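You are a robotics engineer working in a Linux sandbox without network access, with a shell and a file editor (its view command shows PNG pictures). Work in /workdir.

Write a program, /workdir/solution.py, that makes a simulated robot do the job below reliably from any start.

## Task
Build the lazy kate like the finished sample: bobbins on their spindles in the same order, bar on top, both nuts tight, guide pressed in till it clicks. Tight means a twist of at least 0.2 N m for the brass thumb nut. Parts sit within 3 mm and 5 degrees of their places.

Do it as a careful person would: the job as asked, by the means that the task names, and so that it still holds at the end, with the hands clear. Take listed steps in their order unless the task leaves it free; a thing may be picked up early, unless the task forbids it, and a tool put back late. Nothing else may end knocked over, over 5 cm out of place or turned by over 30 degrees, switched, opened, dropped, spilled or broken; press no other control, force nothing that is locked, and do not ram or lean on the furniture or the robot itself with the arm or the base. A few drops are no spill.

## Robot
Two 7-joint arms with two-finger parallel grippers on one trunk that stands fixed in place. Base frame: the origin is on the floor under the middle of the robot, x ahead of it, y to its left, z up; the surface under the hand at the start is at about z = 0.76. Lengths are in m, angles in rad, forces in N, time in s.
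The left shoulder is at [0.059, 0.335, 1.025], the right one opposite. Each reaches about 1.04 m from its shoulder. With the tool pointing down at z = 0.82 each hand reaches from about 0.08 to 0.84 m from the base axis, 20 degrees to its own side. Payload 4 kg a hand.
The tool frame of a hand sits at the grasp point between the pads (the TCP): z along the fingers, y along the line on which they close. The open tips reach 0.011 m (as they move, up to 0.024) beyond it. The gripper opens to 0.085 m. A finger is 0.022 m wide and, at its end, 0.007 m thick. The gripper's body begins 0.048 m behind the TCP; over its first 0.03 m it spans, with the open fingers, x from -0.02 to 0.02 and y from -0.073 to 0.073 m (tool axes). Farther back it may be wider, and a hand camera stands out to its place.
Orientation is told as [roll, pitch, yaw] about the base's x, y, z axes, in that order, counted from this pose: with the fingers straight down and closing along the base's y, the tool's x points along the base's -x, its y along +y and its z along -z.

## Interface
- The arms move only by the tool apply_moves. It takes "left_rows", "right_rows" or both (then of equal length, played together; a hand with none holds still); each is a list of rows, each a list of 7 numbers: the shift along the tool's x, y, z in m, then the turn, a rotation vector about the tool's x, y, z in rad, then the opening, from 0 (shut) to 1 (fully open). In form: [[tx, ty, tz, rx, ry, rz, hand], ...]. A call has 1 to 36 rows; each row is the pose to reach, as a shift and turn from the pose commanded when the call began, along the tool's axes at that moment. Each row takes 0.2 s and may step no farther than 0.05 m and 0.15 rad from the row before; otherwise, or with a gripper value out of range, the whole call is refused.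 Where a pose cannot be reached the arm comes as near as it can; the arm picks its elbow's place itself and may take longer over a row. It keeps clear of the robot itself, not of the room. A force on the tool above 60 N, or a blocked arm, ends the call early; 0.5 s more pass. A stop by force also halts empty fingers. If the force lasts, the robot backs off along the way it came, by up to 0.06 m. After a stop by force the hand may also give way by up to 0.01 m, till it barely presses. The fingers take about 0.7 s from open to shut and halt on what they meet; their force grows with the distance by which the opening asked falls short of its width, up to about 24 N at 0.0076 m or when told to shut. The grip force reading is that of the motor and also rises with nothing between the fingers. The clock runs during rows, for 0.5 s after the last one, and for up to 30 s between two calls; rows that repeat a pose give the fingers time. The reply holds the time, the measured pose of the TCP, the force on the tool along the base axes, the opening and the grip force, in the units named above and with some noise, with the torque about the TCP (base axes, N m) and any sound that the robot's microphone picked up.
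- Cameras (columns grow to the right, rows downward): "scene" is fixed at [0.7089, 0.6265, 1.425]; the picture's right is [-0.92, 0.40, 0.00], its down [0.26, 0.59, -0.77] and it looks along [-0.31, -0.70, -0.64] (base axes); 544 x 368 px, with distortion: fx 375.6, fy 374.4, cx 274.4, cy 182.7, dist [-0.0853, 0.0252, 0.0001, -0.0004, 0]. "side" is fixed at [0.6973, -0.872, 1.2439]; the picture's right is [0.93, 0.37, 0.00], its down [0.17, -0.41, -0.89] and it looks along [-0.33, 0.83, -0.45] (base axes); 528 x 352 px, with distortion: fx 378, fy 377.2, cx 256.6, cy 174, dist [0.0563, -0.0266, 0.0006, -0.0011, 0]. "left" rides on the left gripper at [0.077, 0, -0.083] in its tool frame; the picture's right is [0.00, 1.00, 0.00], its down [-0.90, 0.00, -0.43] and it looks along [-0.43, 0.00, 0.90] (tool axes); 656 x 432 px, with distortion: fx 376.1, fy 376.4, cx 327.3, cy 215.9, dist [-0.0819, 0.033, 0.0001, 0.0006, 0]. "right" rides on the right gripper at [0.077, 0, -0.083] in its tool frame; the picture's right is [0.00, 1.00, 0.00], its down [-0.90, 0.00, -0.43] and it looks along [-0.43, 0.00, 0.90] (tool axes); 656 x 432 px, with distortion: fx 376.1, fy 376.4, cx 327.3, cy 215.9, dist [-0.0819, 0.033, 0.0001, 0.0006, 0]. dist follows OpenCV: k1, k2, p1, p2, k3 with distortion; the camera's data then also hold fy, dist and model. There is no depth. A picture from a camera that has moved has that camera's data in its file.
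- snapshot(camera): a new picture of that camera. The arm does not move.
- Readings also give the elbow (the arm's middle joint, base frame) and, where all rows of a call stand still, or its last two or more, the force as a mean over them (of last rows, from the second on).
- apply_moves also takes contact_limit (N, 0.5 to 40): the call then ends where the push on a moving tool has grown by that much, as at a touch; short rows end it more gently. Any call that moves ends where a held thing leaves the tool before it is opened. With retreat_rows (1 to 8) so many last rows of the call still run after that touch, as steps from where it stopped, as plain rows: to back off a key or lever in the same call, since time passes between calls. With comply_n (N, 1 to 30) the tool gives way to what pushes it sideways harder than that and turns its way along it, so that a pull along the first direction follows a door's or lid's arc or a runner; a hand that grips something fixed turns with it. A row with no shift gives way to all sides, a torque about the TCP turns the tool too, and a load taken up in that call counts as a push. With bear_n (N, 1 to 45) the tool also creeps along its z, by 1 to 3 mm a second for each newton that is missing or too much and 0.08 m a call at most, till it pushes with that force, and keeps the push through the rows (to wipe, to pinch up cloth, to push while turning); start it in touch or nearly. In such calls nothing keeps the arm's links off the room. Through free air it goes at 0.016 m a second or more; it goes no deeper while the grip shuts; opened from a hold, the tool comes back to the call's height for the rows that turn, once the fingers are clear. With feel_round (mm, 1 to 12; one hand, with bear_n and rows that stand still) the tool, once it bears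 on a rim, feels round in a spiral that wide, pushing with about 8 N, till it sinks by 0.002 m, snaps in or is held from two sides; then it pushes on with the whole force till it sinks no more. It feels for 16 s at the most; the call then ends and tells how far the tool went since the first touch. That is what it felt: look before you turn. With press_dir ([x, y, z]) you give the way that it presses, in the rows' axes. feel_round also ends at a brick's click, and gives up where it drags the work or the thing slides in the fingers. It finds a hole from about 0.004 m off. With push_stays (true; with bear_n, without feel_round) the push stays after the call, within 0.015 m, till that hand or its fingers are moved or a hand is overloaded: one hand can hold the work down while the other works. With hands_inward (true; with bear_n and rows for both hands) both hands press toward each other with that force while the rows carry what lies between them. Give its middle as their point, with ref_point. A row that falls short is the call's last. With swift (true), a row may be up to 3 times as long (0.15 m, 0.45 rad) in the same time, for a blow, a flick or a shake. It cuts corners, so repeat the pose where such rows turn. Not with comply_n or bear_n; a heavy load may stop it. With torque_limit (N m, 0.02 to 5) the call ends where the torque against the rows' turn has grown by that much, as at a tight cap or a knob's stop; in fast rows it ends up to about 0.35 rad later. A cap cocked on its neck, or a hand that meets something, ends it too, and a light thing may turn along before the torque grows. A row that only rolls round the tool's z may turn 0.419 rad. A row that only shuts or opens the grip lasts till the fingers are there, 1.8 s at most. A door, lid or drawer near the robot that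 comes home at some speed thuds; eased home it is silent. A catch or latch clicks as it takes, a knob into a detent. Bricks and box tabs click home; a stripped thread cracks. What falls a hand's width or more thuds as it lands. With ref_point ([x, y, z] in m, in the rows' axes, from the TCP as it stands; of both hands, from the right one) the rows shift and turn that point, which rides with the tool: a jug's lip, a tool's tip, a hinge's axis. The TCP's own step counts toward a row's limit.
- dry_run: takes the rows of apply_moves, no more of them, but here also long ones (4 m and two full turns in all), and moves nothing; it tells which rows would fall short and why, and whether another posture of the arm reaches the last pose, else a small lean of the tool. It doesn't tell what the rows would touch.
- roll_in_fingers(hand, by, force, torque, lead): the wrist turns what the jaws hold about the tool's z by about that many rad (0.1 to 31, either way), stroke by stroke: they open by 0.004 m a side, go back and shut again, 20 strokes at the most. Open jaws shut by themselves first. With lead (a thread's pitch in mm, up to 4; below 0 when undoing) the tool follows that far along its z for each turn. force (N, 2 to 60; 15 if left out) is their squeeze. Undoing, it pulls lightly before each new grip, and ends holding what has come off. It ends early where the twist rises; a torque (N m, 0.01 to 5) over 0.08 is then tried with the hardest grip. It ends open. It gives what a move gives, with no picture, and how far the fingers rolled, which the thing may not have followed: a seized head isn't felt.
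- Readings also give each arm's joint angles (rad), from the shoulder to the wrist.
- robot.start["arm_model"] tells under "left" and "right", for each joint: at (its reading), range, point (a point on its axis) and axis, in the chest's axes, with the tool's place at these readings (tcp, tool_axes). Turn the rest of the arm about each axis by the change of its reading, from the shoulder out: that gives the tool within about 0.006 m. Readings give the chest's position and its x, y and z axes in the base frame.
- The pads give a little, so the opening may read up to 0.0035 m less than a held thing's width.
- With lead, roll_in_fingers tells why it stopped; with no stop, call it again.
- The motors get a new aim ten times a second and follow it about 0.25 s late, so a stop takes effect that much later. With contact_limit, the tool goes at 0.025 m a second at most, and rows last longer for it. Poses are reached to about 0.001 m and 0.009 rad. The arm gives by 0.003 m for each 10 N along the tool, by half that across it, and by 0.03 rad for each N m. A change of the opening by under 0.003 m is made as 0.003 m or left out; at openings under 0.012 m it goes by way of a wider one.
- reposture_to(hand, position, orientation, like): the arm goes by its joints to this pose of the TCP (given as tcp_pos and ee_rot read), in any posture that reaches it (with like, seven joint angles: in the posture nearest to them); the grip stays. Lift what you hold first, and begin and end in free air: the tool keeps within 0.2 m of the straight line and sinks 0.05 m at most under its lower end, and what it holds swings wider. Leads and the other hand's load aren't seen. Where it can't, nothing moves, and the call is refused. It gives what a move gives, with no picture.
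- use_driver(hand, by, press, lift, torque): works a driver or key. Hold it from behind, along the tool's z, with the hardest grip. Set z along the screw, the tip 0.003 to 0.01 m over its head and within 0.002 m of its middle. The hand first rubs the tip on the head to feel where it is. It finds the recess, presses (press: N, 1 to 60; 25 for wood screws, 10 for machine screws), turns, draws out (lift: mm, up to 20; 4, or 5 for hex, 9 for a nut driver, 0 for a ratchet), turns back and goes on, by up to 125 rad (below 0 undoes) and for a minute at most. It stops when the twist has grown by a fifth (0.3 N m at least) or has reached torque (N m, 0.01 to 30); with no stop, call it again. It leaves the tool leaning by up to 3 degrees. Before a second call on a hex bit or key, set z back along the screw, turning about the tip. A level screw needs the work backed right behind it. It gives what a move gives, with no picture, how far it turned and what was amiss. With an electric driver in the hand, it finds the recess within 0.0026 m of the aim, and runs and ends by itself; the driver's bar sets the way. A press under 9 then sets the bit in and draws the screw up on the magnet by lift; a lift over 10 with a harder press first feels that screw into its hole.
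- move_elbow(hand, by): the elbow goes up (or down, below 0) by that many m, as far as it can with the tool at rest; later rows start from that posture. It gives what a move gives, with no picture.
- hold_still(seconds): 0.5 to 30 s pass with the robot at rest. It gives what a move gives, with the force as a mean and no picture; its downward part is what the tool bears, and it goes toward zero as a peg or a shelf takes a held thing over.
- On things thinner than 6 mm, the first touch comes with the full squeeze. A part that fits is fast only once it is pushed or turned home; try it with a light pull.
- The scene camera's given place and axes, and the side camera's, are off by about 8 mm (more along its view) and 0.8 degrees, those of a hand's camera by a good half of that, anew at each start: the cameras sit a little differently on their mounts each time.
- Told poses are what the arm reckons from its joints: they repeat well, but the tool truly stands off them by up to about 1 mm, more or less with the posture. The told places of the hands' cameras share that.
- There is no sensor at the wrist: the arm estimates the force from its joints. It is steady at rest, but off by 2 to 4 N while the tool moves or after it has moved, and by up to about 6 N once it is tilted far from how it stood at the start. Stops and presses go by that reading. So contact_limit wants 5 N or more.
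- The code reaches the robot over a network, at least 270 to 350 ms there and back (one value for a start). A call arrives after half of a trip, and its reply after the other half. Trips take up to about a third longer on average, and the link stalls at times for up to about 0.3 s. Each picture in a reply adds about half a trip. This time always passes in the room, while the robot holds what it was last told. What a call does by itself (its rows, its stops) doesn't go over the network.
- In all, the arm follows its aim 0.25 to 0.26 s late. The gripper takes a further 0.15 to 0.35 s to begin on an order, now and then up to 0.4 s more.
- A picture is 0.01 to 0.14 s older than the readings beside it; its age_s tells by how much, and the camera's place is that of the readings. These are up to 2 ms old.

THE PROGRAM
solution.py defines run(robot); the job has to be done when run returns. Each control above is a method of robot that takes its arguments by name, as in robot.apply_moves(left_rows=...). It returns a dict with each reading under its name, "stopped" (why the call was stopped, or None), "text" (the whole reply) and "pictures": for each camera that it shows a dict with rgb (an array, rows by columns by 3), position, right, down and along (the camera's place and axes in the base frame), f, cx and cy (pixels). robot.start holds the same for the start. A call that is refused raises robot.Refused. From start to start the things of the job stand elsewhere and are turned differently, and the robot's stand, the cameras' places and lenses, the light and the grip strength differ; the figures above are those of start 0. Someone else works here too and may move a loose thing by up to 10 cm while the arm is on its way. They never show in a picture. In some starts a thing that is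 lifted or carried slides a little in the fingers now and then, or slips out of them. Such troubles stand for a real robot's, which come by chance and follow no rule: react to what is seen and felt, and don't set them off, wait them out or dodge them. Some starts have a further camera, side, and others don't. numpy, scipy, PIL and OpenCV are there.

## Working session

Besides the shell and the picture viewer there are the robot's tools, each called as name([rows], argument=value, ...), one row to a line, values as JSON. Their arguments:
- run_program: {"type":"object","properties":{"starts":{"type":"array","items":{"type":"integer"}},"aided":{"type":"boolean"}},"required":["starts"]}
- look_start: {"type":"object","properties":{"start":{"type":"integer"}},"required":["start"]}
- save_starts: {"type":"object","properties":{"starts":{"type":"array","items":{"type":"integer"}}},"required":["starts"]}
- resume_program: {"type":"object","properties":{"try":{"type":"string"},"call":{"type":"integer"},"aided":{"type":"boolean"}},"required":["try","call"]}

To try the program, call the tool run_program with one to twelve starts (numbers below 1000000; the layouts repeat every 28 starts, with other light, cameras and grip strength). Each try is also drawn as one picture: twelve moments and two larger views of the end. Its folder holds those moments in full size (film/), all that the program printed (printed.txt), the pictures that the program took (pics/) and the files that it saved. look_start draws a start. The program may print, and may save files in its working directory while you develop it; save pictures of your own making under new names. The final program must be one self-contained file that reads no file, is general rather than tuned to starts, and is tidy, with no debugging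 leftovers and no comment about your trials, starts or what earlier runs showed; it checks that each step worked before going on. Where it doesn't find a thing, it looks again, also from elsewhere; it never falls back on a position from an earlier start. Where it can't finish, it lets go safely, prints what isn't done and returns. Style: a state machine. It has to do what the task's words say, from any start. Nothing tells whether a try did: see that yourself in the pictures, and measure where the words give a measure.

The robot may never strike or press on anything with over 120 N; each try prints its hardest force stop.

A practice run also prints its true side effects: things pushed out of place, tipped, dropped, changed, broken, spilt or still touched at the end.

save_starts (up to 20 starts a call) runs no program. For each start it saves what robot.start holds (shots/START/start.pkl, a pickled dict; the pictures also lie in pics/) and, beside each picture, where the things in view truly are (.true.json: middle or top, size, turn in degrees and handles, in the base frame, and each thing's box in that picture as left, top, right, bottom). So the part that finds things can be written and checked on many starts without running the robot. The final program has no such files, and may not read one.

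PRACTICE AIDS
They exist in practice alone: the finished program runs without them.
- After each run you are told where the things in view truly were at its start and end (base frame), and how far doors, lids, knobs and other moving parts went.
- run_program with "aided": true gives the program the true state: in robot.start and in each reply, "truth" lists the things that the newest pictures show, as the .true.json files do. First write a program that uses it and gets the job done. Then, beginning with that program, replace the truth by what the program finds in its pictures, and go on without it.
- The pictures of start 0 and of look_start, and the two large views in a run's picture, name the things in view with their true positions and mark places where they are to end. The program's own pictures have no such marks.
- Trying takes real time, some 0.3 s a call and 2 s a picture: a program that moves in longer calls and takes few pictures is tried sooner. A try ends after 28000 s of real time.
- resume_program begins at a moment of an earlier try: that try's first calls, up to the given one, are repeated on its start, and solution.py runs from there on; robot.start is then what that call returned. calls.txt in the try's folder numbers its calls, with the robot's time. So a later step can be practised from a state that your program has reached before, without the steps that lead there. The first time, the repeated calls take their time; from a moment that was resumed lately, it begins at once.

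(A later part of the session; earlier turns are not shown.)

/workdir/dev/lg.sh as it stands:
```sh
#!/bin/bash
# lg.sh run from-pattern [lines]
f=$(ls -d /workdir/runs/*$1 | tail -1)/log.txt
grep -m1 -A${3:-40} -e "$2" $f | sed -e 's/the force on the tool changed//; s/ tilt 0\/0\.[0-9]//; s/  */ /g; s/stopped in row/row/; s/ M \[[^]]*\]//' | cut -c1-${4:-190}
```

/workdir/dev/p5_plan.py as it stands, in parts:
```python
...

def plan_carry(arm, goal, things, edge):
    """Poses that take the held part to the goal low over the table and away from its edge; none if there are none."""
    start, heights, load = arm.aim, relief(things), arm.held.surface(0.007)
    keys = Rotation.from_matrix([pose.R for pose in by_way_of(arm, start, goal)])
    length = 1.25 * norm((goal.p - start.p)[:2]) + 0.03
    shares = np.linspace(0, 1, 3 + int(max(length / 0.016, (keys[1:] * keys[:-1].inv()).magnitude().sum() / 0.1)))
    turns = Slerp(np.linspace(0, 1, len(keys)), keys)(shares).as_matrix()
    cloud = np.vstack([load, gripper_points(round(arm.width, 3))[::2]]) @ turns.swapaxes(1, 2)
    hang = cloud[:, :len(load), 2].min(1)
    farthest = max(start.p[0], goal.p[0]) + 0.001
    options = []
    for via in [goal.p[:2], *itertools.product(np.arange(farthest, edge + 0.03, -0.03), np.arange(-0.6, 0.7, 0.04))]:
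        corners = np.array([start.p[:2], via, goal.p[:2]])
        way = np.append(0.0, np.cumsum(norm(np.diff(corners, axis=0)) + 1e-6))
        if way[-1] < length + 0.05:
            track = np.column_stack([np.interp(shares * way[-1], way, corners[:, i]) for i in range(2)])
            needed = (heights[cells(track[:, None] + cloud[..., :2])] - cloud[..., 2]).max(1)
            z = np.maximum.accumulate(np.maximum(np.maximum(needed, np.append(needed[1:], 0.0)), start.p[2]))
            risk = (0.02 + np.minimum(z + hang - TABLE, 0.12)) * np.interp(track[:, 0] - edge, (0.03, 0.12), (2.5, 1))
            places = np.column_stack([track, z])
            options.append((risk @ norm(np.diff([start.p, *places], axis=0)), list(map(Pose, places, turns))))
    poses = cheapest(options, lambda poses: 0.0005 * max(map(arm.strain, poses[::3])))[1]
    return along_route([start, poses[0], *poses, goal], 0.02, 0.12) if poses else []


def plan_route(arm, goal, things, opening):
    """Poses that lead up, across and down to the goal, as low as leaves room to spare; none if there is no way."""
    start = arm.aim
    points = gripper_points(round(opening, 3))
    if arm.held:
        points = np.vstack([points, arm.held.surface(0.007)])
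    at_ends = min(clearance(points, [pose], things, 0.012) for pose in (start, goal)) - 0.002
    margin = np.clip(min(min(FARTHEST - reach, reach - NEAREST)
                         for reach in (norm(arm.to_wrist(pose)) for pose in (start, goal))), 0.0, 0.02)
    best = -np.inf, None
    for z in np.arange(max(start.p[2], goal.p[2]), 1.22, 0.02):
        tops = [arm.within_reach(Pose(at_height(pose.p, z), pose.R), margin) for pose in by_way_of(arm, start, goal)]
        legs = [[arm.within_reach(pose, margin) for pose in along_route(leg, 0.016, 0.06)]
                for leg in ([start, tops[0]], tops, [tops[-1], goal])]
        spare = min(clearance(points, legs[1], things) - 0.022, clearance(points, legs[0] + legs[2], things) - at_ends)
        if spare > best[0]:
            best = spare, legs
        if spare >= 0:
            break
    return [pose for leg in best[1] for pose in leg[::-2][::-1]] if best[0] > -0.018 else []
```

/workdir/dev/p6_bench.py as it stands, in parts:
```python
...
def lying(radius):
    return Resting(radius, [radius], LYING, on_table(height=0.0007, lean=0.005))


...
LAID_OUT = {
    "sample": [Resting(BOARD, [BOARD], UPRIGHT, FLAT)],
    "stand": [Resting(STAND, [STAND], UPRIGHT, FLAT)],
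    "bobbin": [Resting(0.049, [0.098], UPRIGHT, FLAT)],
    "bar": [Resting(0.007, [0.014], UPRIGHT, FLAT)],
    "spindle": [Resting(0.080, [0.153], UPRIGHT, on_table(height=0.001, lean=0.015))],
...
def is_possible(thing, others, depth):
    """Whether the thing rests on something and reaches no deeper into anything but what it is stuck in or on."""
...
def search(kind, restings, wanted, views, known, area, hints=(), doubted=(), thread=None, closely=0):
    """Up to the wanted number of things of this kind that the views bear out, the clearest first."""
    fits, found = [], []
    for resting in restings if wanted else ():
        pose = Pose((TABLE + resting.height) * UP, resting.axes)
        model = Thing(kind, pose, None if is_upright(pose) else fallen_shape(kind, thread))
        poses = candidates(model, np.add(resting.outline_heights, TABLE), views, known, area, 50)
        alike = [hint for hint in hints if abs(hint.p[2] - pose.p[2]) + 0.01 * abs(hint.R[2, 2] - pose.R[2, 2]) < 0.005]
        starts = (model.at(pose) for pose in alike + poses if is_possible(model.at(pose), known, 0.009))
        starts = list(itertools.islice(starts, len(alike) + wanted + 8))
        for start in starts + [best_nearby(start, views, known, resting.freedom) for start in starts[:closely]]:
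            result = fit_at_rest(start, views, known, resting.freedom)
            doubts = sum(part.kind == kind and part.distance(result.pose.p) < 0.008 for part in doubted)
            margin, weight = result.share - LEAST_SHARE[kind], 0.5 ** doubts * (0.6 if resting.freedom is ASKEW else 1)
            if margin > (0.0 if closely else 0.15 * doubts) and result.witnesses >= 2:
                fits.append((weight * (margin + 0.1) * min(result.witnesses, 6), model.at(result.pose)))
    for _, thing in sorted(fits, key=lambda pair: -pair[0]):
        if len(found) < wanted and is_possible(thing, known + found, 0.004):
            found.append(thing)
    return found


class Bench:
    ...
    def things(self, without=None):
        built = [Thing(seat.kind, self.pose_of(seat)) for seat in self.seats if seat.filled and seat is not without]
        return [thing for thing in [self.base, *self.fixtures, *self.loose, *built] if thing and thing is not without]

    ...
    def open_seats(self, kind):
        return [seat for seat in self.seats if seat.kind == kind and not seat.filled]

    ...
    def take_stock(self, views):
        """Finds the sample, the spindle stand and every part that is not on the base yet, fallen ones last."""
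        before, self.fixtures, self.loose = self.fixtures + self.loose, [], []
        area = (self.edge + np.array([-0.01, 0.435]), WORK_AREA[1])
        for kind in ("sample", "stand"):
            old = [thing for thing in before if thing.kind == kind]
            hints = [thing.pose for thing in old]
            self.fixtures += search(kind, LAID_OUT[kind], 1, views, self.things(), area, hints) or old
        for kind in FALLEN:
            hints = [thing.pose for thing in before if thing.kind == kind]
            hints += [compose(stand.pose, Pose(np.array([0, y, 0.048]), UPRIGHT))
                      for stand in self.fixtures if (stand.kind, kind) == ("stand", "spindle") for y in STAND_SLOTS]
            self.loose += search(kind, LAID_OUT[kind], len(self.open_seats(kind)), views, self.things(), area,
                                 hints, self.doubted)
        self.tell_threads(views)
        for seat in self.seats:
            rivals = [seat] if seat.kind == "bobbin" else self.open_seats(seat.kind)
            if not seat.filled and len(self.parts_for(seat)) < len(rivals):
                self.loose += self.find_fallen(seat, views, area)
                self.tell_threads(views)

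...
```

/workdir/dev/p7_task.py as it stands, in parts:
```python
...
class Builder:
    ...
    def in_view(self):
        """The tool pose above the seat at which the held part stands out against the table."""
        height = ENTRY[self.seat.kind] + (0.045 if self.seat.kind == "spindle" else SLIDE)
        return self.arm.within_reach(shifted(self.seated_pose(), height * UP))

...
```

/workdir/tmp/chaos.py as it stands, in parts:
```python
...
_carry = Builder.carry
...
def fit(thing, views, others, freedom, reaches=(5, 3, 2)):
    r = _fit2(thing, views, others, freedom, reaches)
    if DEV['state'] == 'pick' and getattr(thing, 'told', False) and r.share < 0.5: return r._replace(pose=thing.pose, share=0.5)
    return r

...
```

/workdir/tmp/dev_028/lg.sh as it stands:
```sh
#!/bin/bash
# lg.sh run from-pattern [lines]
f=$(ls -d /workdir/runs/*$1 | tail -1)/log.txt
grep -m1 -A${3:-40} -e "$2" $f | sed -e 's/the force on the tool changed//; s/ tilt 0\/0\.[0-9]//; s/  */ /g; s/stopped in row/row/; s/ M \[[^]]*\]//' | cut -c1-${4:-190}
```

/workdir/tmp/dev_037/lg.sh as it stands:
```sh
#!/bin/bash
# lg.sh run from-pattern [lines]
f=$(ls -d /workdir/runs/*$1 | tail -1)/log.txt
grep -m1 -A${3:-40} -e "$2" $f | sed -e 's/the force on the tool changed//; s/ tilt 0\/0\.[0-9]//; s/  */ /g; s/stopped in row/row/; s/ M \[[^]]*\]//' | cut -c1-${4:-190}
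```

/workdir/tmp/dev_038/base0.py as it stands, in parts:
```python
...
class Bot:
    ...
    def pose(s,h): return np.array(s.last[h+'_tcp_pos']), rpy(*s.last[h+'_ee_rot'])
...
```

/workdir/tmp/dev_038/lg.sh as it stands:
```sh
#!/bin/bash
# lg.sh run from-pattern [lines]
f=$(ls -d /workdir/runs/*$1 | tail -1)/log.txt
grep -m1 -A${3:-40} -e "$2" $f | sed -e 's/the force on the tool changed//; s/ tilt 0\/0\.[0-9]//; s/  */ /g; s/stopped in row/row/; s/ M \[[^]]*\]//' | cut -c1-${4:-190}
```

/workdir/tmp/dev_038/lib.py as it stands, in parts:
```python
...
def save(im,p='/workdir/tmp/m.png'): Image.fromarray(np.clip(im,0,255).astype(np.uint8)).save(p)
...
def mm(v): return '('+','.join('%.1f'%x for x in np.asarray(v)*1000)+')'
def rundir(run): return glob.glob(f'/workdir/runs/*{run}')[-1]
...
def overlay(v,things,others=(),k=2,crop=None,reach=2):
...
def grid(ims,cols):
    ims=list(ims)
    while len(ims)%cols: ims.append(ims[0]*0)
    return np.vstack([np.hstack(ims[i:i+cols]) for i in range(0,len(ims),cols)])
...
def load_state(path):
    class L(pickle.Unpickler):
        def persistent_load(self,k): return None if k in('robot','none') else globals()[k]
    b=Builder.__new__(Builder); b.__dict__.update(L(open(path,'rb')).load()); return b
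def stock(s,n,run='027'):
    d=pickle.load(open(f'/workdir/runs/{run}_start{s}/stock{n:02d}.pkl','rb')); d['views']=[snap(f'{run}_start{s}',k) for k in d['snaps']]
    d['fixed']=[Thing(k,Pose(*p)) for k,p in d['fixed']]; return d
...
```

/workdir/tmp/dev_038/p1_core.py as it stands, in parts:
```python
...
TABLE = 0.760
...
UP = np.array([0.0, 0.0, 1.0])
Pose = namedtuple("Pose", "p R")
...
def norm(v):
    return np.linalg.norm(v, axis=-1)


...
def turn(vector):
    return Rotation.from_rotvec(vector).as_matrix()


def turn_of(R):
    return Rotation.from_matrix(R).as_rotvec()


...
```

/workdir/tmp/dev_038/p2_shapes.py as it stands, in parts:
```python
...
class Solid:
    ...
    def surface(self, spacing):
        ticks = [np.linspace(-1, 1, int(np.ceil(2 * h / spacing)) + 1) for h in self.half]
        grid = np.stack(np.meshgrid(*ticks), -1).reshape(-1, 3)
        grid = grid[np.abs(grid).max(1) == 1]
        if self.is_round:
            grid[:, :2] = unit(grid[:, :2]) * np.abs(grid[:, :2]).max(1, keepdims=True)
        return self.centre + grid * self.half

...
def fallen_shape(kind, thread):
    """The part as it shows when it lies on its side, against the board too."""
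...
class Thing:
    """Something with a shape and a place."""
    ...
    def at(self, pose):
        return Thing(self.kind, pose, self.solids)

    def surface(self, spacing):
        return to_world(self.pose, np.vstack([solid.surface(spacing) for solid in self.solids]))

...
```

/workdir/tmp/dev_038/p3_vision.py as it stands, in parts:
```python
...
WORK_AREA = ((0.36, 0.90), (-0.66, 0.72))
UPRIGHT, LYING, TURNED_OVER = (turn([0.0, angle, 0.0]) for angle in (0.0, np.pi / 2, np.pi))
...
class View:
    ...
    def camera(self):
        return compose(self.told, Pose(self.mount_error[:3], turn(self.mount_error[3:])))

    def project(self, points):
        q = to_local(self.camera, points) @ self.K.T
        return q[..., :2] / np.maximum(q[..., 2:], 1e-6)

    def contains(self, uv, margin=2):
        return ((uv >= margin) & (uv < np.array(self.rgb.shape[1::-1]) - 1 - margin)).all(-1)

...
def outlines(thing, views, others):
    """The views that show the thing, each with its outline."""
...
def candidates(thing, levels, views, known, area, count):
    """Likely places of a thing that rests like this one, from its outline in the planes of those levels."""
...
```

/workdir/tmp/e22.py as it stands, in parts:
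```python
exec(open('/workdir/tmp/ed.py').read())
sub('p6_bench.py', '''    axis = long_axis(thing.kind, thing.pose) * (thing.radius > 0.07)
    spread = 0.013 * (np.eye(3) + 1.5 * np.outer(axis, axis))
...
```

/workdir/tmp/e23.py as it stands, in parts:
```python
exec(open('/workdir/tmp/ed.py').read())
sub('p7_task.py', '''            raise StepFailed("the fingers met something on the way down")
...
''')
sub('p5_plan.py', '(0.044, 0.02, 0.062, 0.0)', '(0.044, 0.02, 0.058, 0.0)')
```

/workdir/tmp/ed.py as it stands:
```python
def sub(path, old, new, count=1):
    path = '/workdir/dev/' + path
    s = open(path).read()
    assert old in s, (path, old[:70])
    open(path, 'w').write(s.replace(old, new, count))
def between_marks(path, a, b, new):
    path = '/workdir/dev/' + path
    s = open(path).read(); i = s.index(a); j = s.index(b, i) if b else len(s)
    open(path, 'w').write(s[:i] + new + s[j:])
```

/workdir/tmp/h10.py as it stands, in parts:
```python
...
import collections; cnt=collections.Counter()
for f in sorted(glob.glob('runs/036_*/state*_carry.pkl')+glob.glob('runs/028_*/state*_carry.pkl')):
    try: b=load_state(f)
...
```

View /workdir/tmp/m.png

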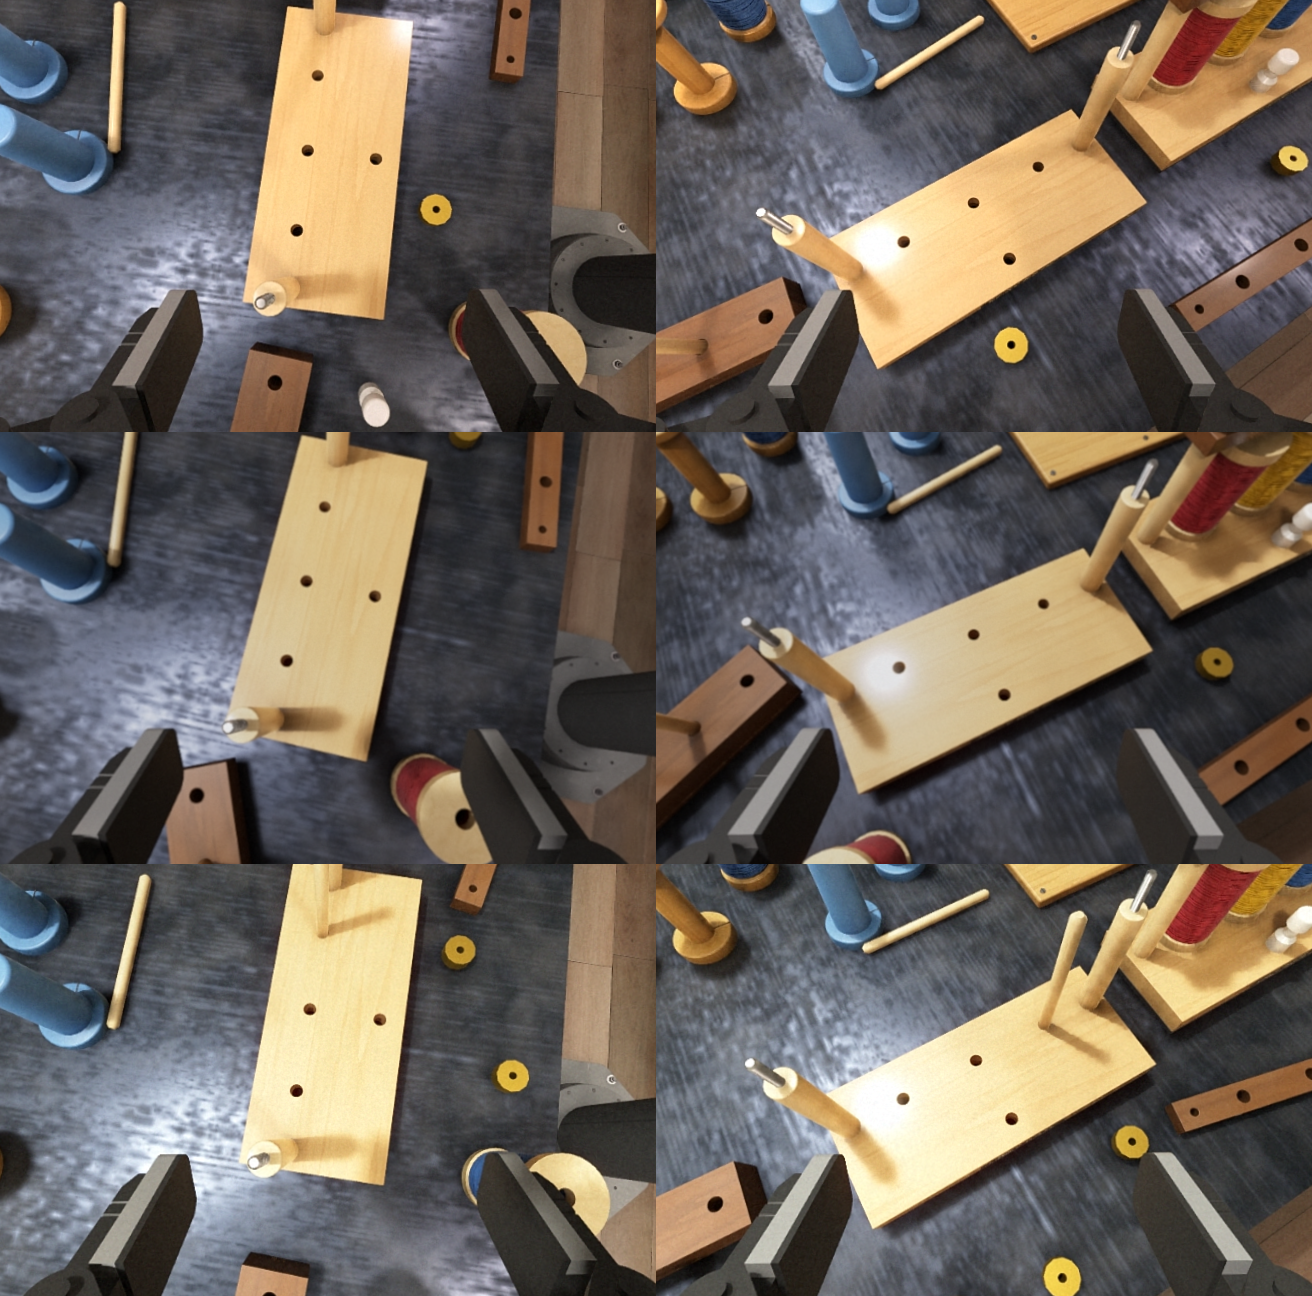

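```bash
cd /workdir; dev/lg.sh 039_start421 'DROP thread' 42 170 | grep -v -e stock -e 'cpu' | head -36; echo ======; dev/lg.sh 039_start433 'DROP left nut' 24 170 | grep -v -e stock -e cpu; grep 'DROP.*nut' runs/039_start430/chaos.txt; grep -m1 'thumb nut.*z-' runs/039_start430/chaos.txt
```

```text
[638 1278s] CHAOS DROP thread guide at [-0.069 0.226] h 0.056
[638 1278s] RECOVER thread guide
[642 1286s] SURVEY thread guide
[682 1342s] CHAOS FALSE guide [-0.067 0.146 -0.003]
[682 1342s] CHAOS MISS 6 white thread guide [-0.068 0.155] z0.021 tilt 119 share 0.00
[685 1363s] plan thread guide left from [0.618 0.2362 0.7866] tilt 0.50 az -1.31 roll 0.00 -> 0.43 -0.25
[688 1374s] approach guide [141] share 0.24 n84 moved (1.7,-2.2,-0.1) err(2.8,-11.0,5.5) tilt 119/5.8
[688 1374s] !! FAILED approach StepFailed('the part is not where it was')
[688 1374s] RECOVER thread guide
[692 1383s] SURVEY thread guide
[721 1430s] reposture_to right {'hand': 'right'} p [0.4401, -0.4502, 1.0996] F [-0.9, 3.5, -3.8] w 0.0851 
[733 1443s] CHAOS FALSE guide [-0.07 0.169 -0.019]
[733 1443s] CHAOS MISS 7 white thread guide [-0.068 0.155] z0.021 tilt 119 share 0.00
[736 1482s] reposture_to left {'hand': 'left'} p [0.4395, 0.4504, 1.1001] F [-0.8, 1.1, 0.4] w 0.0851 
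[737 1482s] plan thread guide left from [0.6151 0.2586 0.7701] tilt 0.30 az -1.44 roll 0.00 -> 1.32 0.17
[740 1492s] approach guide [154] share 0.89 n84 moved (-0.8,-0.4,-0.0) err(-2.7,13.2,-11.0) tilt 119/58.6
[750 1511s] line_up base [155] share 0.55 n470 moved (0.1,-0.8,-0.1) err(0.2,-1.1,0.0)
[750 1511s] line_up base [155] share 0.56 n470 moved (0.1,-0.8,-0.1) err(0.2,-1.1,0.0)
[756 1522s] held guide [155, 156, 157] share 0.51 n115 moved (-1.0,1.2,2.2) rot [0.001, -0.089, -0.004] err(0.6,1.0,-15.1) tilt 178/5.1
[759 1527s] held guide [155, 156, 157, 158] share 0.56 n143 moved (-2.3,0.6,2.6) rot [0.004, -0.051, 0.019] err(0.3,0.4,-14.6) tilt 178/3.1
[763 1534s] insert -> release left 0.8
[767 1538s] check guide [159, 160] share 0.81 n123 moved (0.6,-0.1,1.2) err(0.2,-0.0,-13.8) tilt 180/1.1
[767 1538s] PRESS_ON_TOP thread guide
[772 1552s] call left {'contact_limit': 7} p [0.6229, 0.09, 0.8712] F [-0.1, -0.1, 1.7] w 0.0 row 9 (: 
[772 1552s] PRESS thread guide
[773 1556s] call left {'bear_n': 30} p [0.6272, 0.088, 0.8709] F [-1.4, 1.2, 31.2] w 0.0 
[774 1560s] call left {'bear_n': 2} p [0.6222, 0.0901, 0.8714] F [-0.2, 0.1, 0.7] w 0.0 
[778 1564s] check base [162] share 0.00 n0 moved (0.0,0.0,0.0) err(-0.5,-1.1,0.0)
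[778 1564s] check base [162] share 0.00 n0 moved (0.0,0.0,0.0) err(-0.5,-1.1,0.0)
[778 1564s] check guide [161, 162] share 1.00 n57 moved (0.3,-0.4,0.0) err(-0.7,-0.6,-15.0) tilt 180/0.1
[778 1564s] PRESS_ON_TOP thread guide
[781 1570s] call left {'contact_limit': 7} p [0.6223, 0.0896, 0.8712] F [0.3, 1.1, 1.2] w 0.0 row 10 ): 
[781 1570s] PRESS thread guide
[782 1574s] call left {'bear_n': 30} p [0.6262, 0.087, 0.8707] F [-1.3, 1.9, 29.9] w 0.0 
[783 1578s] call left {'bear_n': 2} p [0.6221, 0.0895, 0.871] F [0.4, 0.4, 2.2] w 0.0 
[787 1582s] check base [164] share 0.00 n0 moved (0.0,0.0,0.0) err(0.2,-0.8,0.0)
======
[594 1291s] CHAOS DROP left nut at [-0. 0.115] h 0.189
[594 1291s] RECOVER left nut
[598 1300s] SURVEY left nut
[638 1358s] CHAOS found 6 brass thumb nut [-0.029 0.102] z0.037 tilt 180
[641 1393s] plan left nut right DRAG nut to [0.6458 0.1769 0.8292] from [0.6563 0.1427 0.7972] tilt 0.85 az 0.26 roll 0.00 -> 0.85 0.26
[644 1432s] approach nut [139] share 0.00 n0 moved (0.0,0.0,0.0) err(0.3,0.7,0.2) tilt 180/0.0
[646 1434s] DRAG left nut
[648 1443s] call right {'bear_n': 6} p [0.6461, 0.1328, 0.829] F [-1.1, -0.5, 5.5] w 0.0 
[649 1450s] call right {'bear_n': 6} p [0.6457, 0.1768, 0.823] F [-1.3, 0.4, 5.3] w 0.0 
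[650 1452s] SURVEY left nut
[688 1507s] CHAOS found 7 brass thumb nut [-0.024 0.122] z0.037 tilt 180
[691 1542s] plan left nut left LAY nut to [0.5303 0.1733 0.784 ] from [0.6605 0.1628 0.7972] tilt 0.78 az -0.52 roll 0.00 -> -0.79 -2.09
[694 1577s] approach nut [152] share 0.95 n112 moved (0.5,-0.2,-0.2) err(-0.0,0.6,-0.0) tilt 180/0.0
[698 1586s] SET_DOWN left nut
[704 1602s] SURVEY left nut
[719 1640s] reposture_to left {'hand': 'left'} p [0.4399, 0.4508, 1.1002] F [-1.1, -0.8, -1.2] w 0.0851 
[745 1672s] CHAOS found 8 brass thumb nut [-0.149 0.152] z0.014 tilt 90
[745 1672s] CHAOS MISS 8 top bar [ 0.002 -0.002] z0.158 tilt 7 share 0.00
[804] DROP right nut at [ 0.    -0.115] h 0.188
[846]   MISS 12 brass thumb nut [-0.515 -0.033] z-0.706 tilt 180 share 0.00
```

```bash
cd /workdir; cat > tmp/k2.py <<'E'
exec(open('/workdir/dev/lib.py').read())
ims=[]
for s,n,kind,pick in ((421,6,'guide',None),(427,11,'nut',None),(433,7,'bar',None)):
    d=stock(s,n,'039'); ts=[t for k,t in d['truth'] if k==kind]
    c=np.array(ts[0]['centre']) if ts else d['fixed'][0].pose.p+[0,0.115,0.13]
    print(s,[(t['name'],t['centre'],t['tilt']) for k,t in d['truth']])
    if kind=='bar': c=d['fixed'][0].pose.p+[0,0.115,0.13]
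    vs=[v for v in d['views'] if v.contains(v.project(c),30)]
    vs=sorted(vs,key=lambda v:norm(v.camera.p-c))[:5]
    ims+=[overlay(v,[],[],2,(c,(240,240))) for v in vs]+[np.zeros((240,240,3),np.uint8)]*(5-len(vs))
save(grid(ims,5))
E
python tmp/k2.py
```

```text
421 [('white thread guide', [0.617, 0.245, 0.781], 119)]
427 [('white thread guide', [0.66, 0.131, 0.788], 0), ('brass thumb nut', [0.58, -0.313, 0.774], 90), ('blue bobbin', [0.584, 0.208, 0.809], 0), ('wooden spindle', [0.916, -0.115, 0.765], 90)]
433 [('white thread guide', [0.478, 0.297, 0.788], 0), ('brass thumb nut', [0.661, 0.162, 0.797], 180)]
```

View /workdir/tmp/m.png

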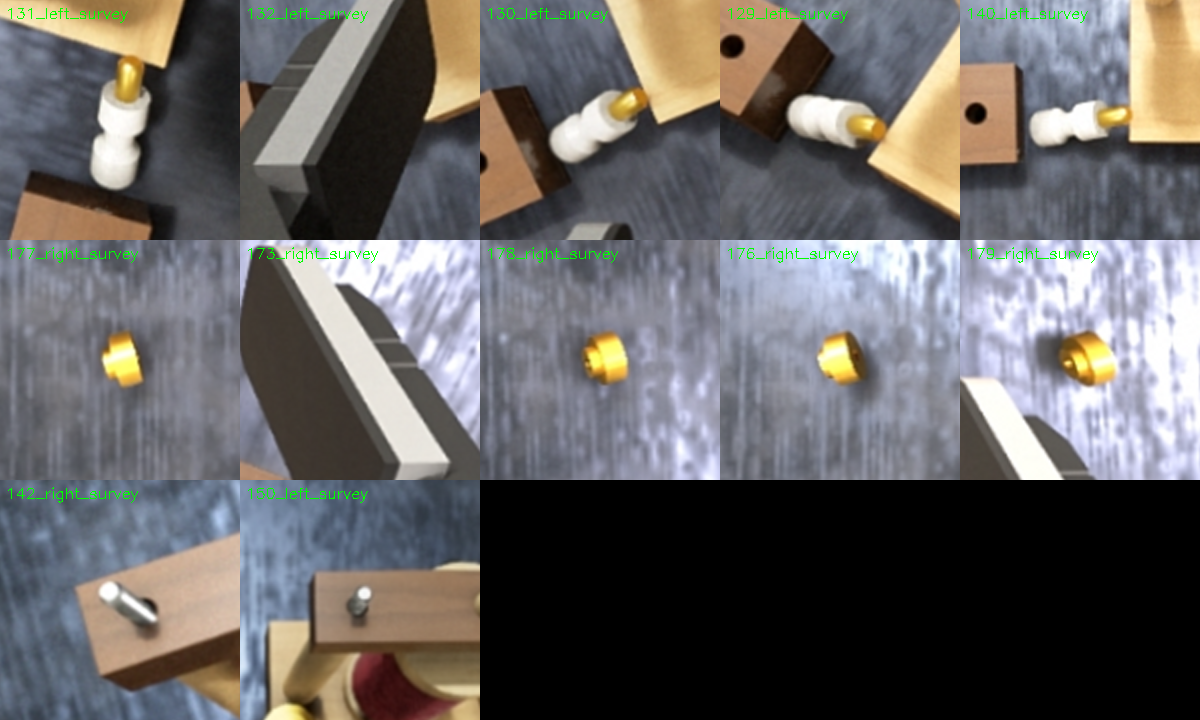

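```bash
cd /workdir; cat > tmp/k3.py <<'E'
exec(open('/workdir/dev/lib.py').read())
for n in (11,12,13):
    d=stock(427,n,'039'); views=d['views']; t=next(t for k,t in d['truth'] if k=='nut'); c=np.array(t['centre'])
    known=[x for x in d['fixed'] if abs(x.pose.p[1])<2]+[Thing(k,Pose(*p)) for k,p in d['loose']]
    base=known[0]; area=(base.pose.p[0]+np.array([-0.245,0.2]),WORK_AREA[1])
    m=Thing('nut',Pose((TABLE+0.0133)*UP,LYING),fallen_shape('nut',None)); fr=lying(0.01).freedom
    rs=[fit(m.at(Pose(c,turn(a*UP)@LYING)),views,known,fr,(6,4,3,2)) for a in np.arange(0,6.28,0.4)]; r=max(rs,key=lambda r:r.share)
    ps=candidates(m,[TABLE+0.0133],views,known,area,50); ps=[p for p in ps if is_possible(m.at(p),known,0.009)]
    print(n,'true fit',r.share,r.witnesses,r.points,mm(r.pose.p-c),'rank',[(i,mm(p.p-c),round(norm(turn_of(p.R@r.pose.R.T)),2)) for i,p in enumerate(ps) if norm(p.p-c)<0.02],len(ps),[(k,p[0]) for k,p in d['loose']])
    if n==11: save(grid([overlay(v,[m.at(r.pose)],known,4,(c,(300,300))) for v,_ in outlines(m.at(r.pose),views,known)],4))
E
python tmp/k3.py; dev/lg.sh 039_start427 'DROP thread' 40 170 | grep -v -e stock -e 'cpu' -e 'MISS.*\(nut\|bobbin\|spindle\)' -e RECOVER -e SURVEY | head -20
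```

```text
11 true fit 0.8318965517241379 6 232 (0.6,-1.8,0.6) rank [(18, '(2.3,-1.0,-0.7)', np.float64(0.18))] 99 [('guide', array([0.6602, 0.1295, 0.7882]))]
12 true fit 0.8045454545454546 6 220 (0.3,-1.7,0.5) rank [(20, '(-1.7,-1.0,-0.7)', np.float64(0.56))] 97 [('guide', array([0.6602, 0.1291, 0.7889]))]
13 true fit 0.7722772277227723 5 202 (0.5,-1.5,0.1) rank [(14, '(0.5,-1.0,-0.7)', np.float64(0.37))] 96 [('guide', array([0.6606, 0.1295, 0.7884]))]
[1021 2280s] CHAOS DROP thread guide at [-0.058 -0. ] h 0.084
[1026 2293s] reposture_to left {'hand': 'left'} p [0.4399, 0.4502, 1.0999] F [-0.7, 0.6, -3.1] w 0.0468 
[1055 2341s] reposture_to right {'hand': 'right'} p [0.4399, -0.4506, 1.1] F [1.4, -1.6, 1.3] w 0.0848 
[1067 2354s] CHAOS FALSE guide [ 0.105 0.56 -0.007]
[1067 2354s] CHAOS MISS 17 white thread guide [-0.045 -0.004] z0.049 tilt 37 share 0.00
[1070 2389s] plan thread guide left from [0.8409 0.4982 0.7831] tilt -0.49 az -1.60 roll -0.17 -> 0.56 -0.38
[1073 2397s] approach guide [257] share 0.61 n95 moved (-1.3,1.4,-0.0) err(148.6,565.7,-26.0) tilt 37/61.4
[1078 2406s] call left {'contact_limit': 8} p [0.8301, 0.482, 0.8372] F [-3.1, -0.5, -0.2] w 0.0393 row 6 (: 
[1078 2406s] !! FAILED pick StepFailed('the fingers met something on the way down')
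[1122 2470s] CHAOS found 18 white thread guide [-0.044 -0.004] z0.049 tilt 37
[1124 2506s] !! FAILED choose StepFailed('the part cannot be reached')
[1155 2566s] reposture_to right {'hand': 'right'} p [0.4397, -0.4502, 1.0997] F [1.1, 0.1, 1.0] w 0.0848 
[1167 2579s] CHAOS FALSE guide [-0.046 -0.005 0.025]
[1167 2579s] CHAOS MISS 19 white thread guide [-0.045 -0.004] z0.049 tilt 37 share 0.00
[1169 2614s] !! FAILED choose StepFailed('the part cannot be reached')
[1211 2684s] CHAOS found 20 white thread guide [-0.044 -0.004] z0.049 tilt 37
```

View /workdir/tmp/m.png

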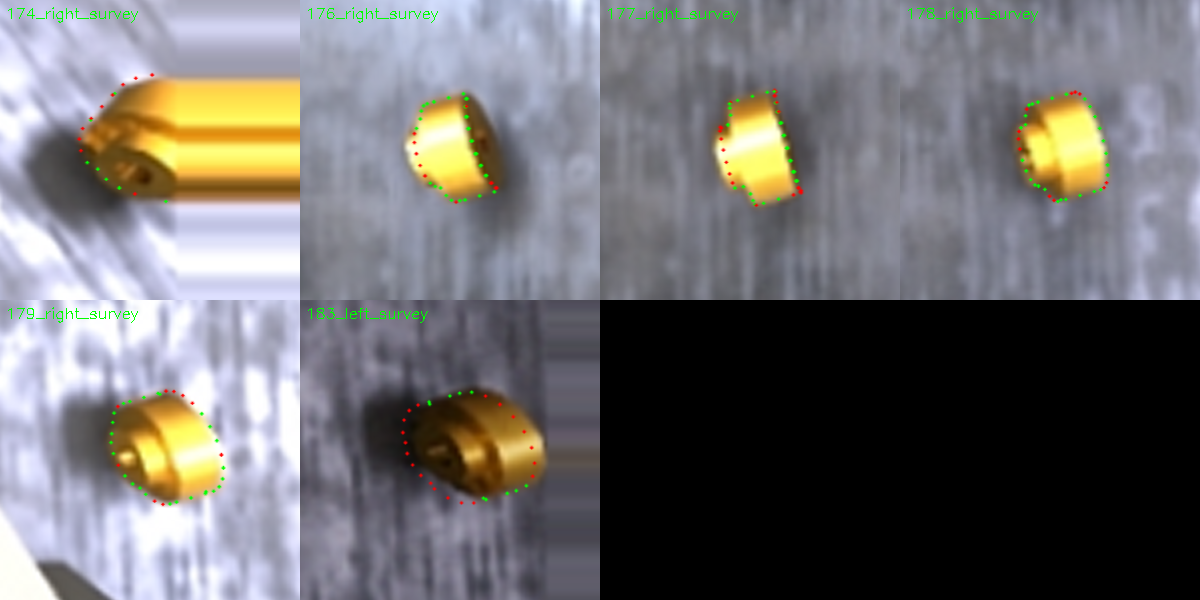

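```bash
cd /workdir; cat > tmp/e24.py <<'E'
exec(open('/workdir/tmp/ed.py').read())
sub('p6_bench.py', 'len(alike) + wanted + 8))', 'len(alike) + wanted + (30 if closely else 8)))')
sub('p6_bench.py', '''            self.loose += search(kind, LAID_OUT[kind], len(self.open_seats(kind)), views, self.things(), area,
                                 hints, self.doubted)
''', '''            untouched = sum(not seat.tried for seat in self.open_seats(kind))
            self.loose += search(kind, LAID_OUT[kind], untouched, views, self.things(), area, hints, self.doubted)
''')
sub('p5_plan.py', '''            risk = (0.02 + np.minimum(z + hang - TABLE, 0.12)) * np.interp(track[:, 0] - edge, (0.03, 0.12), (2.5, 1))
''', '''            exposure = np.interp(track[:, 0] - edge, (0.03, 0.12, 0.19, 0.22), (2.5, 1.0, 1.0, 3.0))
            risk = exposure * (0.02 + np.minimum(z + hang - TABLE, 0.12))
''')
sub('p5_plan.py', '''"""Poses that take the held part to the goal low over the table and away from its edge; none if there are none."""''',
 '''"""Poses, if any, that take the held part to the goal low and where a fall would leave it within reach."""''')
E
python tmp/e24.py; awk 'length>120' dev/p*.py
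cat > tmp/k4.py <<'E'
exec(open('/workdir/dev/lib.py').read())
import matplotlib; matplotlib.use('Agg')
E
python tmp/k4.py 2>&1 | tail -1
cat > tmp/k4.py <<'E'
exec(open('/workdir/dev/lib.py').read())
src=open('dev/p5_plan.py').read(); i=src.index('def plan_carry'); j=src.index('def plan_route')
exec(src[i:j].replace('def plan_carry','def old_carry').replace('(2.5, 1.0, 1.0, 3.0)','(2.5,1,1,1)'))
ims=[]
for run in ('037_start359','037_start361','037_start363','037_start364'):
    im=np.full((330,660,3),255,np.uint8); out=[]
    for f in sorted(glob.glob(rundir(run)+'/state*_carry.pkl')):
        b=load_state(f); arm=b.arm; base=b.bench.base.pose.p; px=lambda p:(int(330-600*(p[1]-base[1]-0.08)),int(90-800*(p[0]-base[0])))
        if not out:
            for t in b.bench.things():
                for p in t.surface(0.006): cv2.circle(im,px(p),1,(200,200,200),-1)
        goal=b.in_view(); s=arm.held.kind[:3]
        for fn,col in ((old_carry,(255,0,0)),(plan_carry,(0,0,255))):
            r=fn(arm,goal,b.bench.things(),b.bench.edge); P=np.array([p.p for p in r]); dl=norm(np.diff(P,axis=0))
            s+=' %d/%d'%(1000*dl[P[1:,0]>base[0]-0.02].sum(),1000*dl.sum())
            if arm.held.kind in('spindle','nut'): cv2.polylines(im,[np.array([px(p) for p in P])],False,col,1,cv2.LINE_AA)
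        out.append(s)
    print(run,' | '.join(out)); ims.append(im)
save(grid(ims,2))
E
python tmp/k4.py
```

```text
ModuleNotFoundError: No module named 'matplotlib'
037_start359 spi 156/518 116/573 | spi 103/389 103/389 | spi 161/316 138/363 | bob 25/480 25/480 | bob 27/622 27/622 | bob 33/604 33/604 | bar 35/430 24/449 | nut 32/359 22/369 | nut 23/302 23/302 | gui 0/354 0/354
037_start361 spi 153/365 105/422 | spi 138/367 136/403 | spi 196/368 171/406 | bob 33/449 31/425 | bob 35/540 24/550 | bob 41/433 29/442 | bar 40/417 24/451 | nut 20/291 20/291 | nut 25/469 27/494 | gui 0/393 0/393
037_start363 spi 93/478 93/478 | spi 62/365 50/391 | spi 24/233 47/278 | bob 33/390 22/394 | bob 75/555 35/543 | bob 39/357 28/372 | bar 34/391 34/391 | nut 20/282 20/283 | nut 26/690 28/723 | gui 0/232 0/232
037_start364 spi 178/526 117/579 | spi 120/388 120/389 | spi 134/297 134/338 | spi 4/4 4/4 | bob 522/693 73/597 | bob 113/446 24/454 | bob 35/294 35/298 | bar 33/416 26/483 | nut 21/345 22/369 | nut 24/408 28/465 | gui 0/442 0/442
```

View /workdir/tmp/m.png

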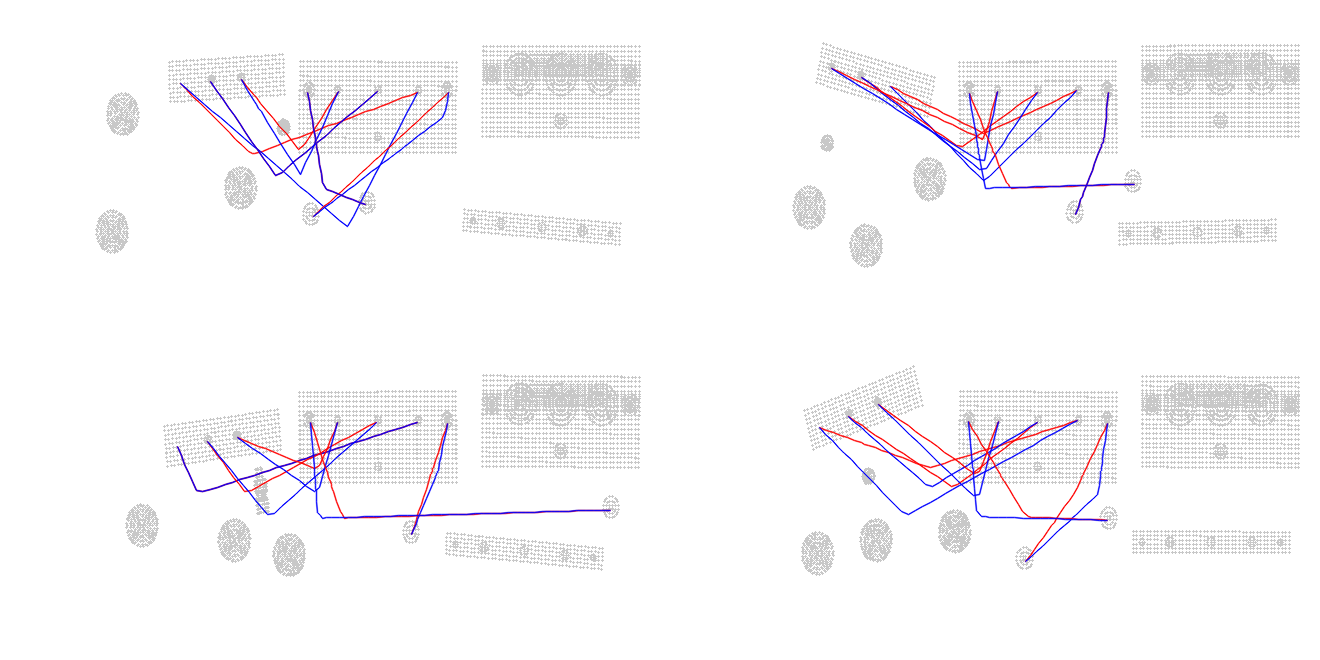

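```bash
cd /workdir; cat > tmp/e25.py <<'E'
exec(open('/workdir/tmp/ed.py').read())
between_marks('p5_plan.py', '    farthest = max(start.p[0], goal.p[0]) + 0.001', '        way = np.append', '''    vias = itertools.product(np.arange(max(start.p[0], goal.p[0]), edge + 0.03, -0.03), np.arange(-0.6, 0.7, 0.04))
    options = []
    for via, last_leg in itertools.product([start.p[:2], *vias], (0.0, 0.05)):
        corners = np.array([start.p[:2], via, goal.p[:2] - [last_leg, 0.0], goal.p[:2]])
''')
E
python tmp/e25.py; awk 'length>120' dev/p*.py; time python tmp/k4.py
```

```text
037_start359 spi 156/520 107/563 | spi 103/390 103/426 | spi 159/314 115/342 | bob 25/473 25/473 | bob 41/612 28/644 | bob 25/578 25/578 | bar 25/439 25/439 | nut 32/359 22/370 | nut 21/287 21/287 | gui 0/314 0/314
037_start361 spi 154/366 92/426 | spi 139/368 108/404 | spi 197/370 112/411 | bob 34/450 33/458 | bob 25/562 25/562 | bob 25/440 25/440 | bar 45/416 24/448 | nut 20/291 20/291 | nut 25/470 27/495 | gui 0/431 0/431
037_start363 spi 93/478 45/519 | spi 62/366 47/412 | spi 43/255 45/265 | bob 33/390 24/411 | bob 25/563 25/563 | bob 39/357 30/379 | bar 23/399 24/412 | nut 20/282 20/283 | nut 26/691 28/724 | gui 0/244 0/244
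037_start364 spi 100/529 100/529 | spi 77/415 107/427 | spi 148/296 111/312 | spi 4/4 4/4 | bob 522/693 27/663 | bob 76/440 25/484 | bob 35/294 36/298 | bar 34/420 23/430 | nut 21/347 22/369 | nut 24/407 28/466 | gui 0/470 0/470
real	0m29.939s
user	0m28.232s
sys	0m1.880s
```

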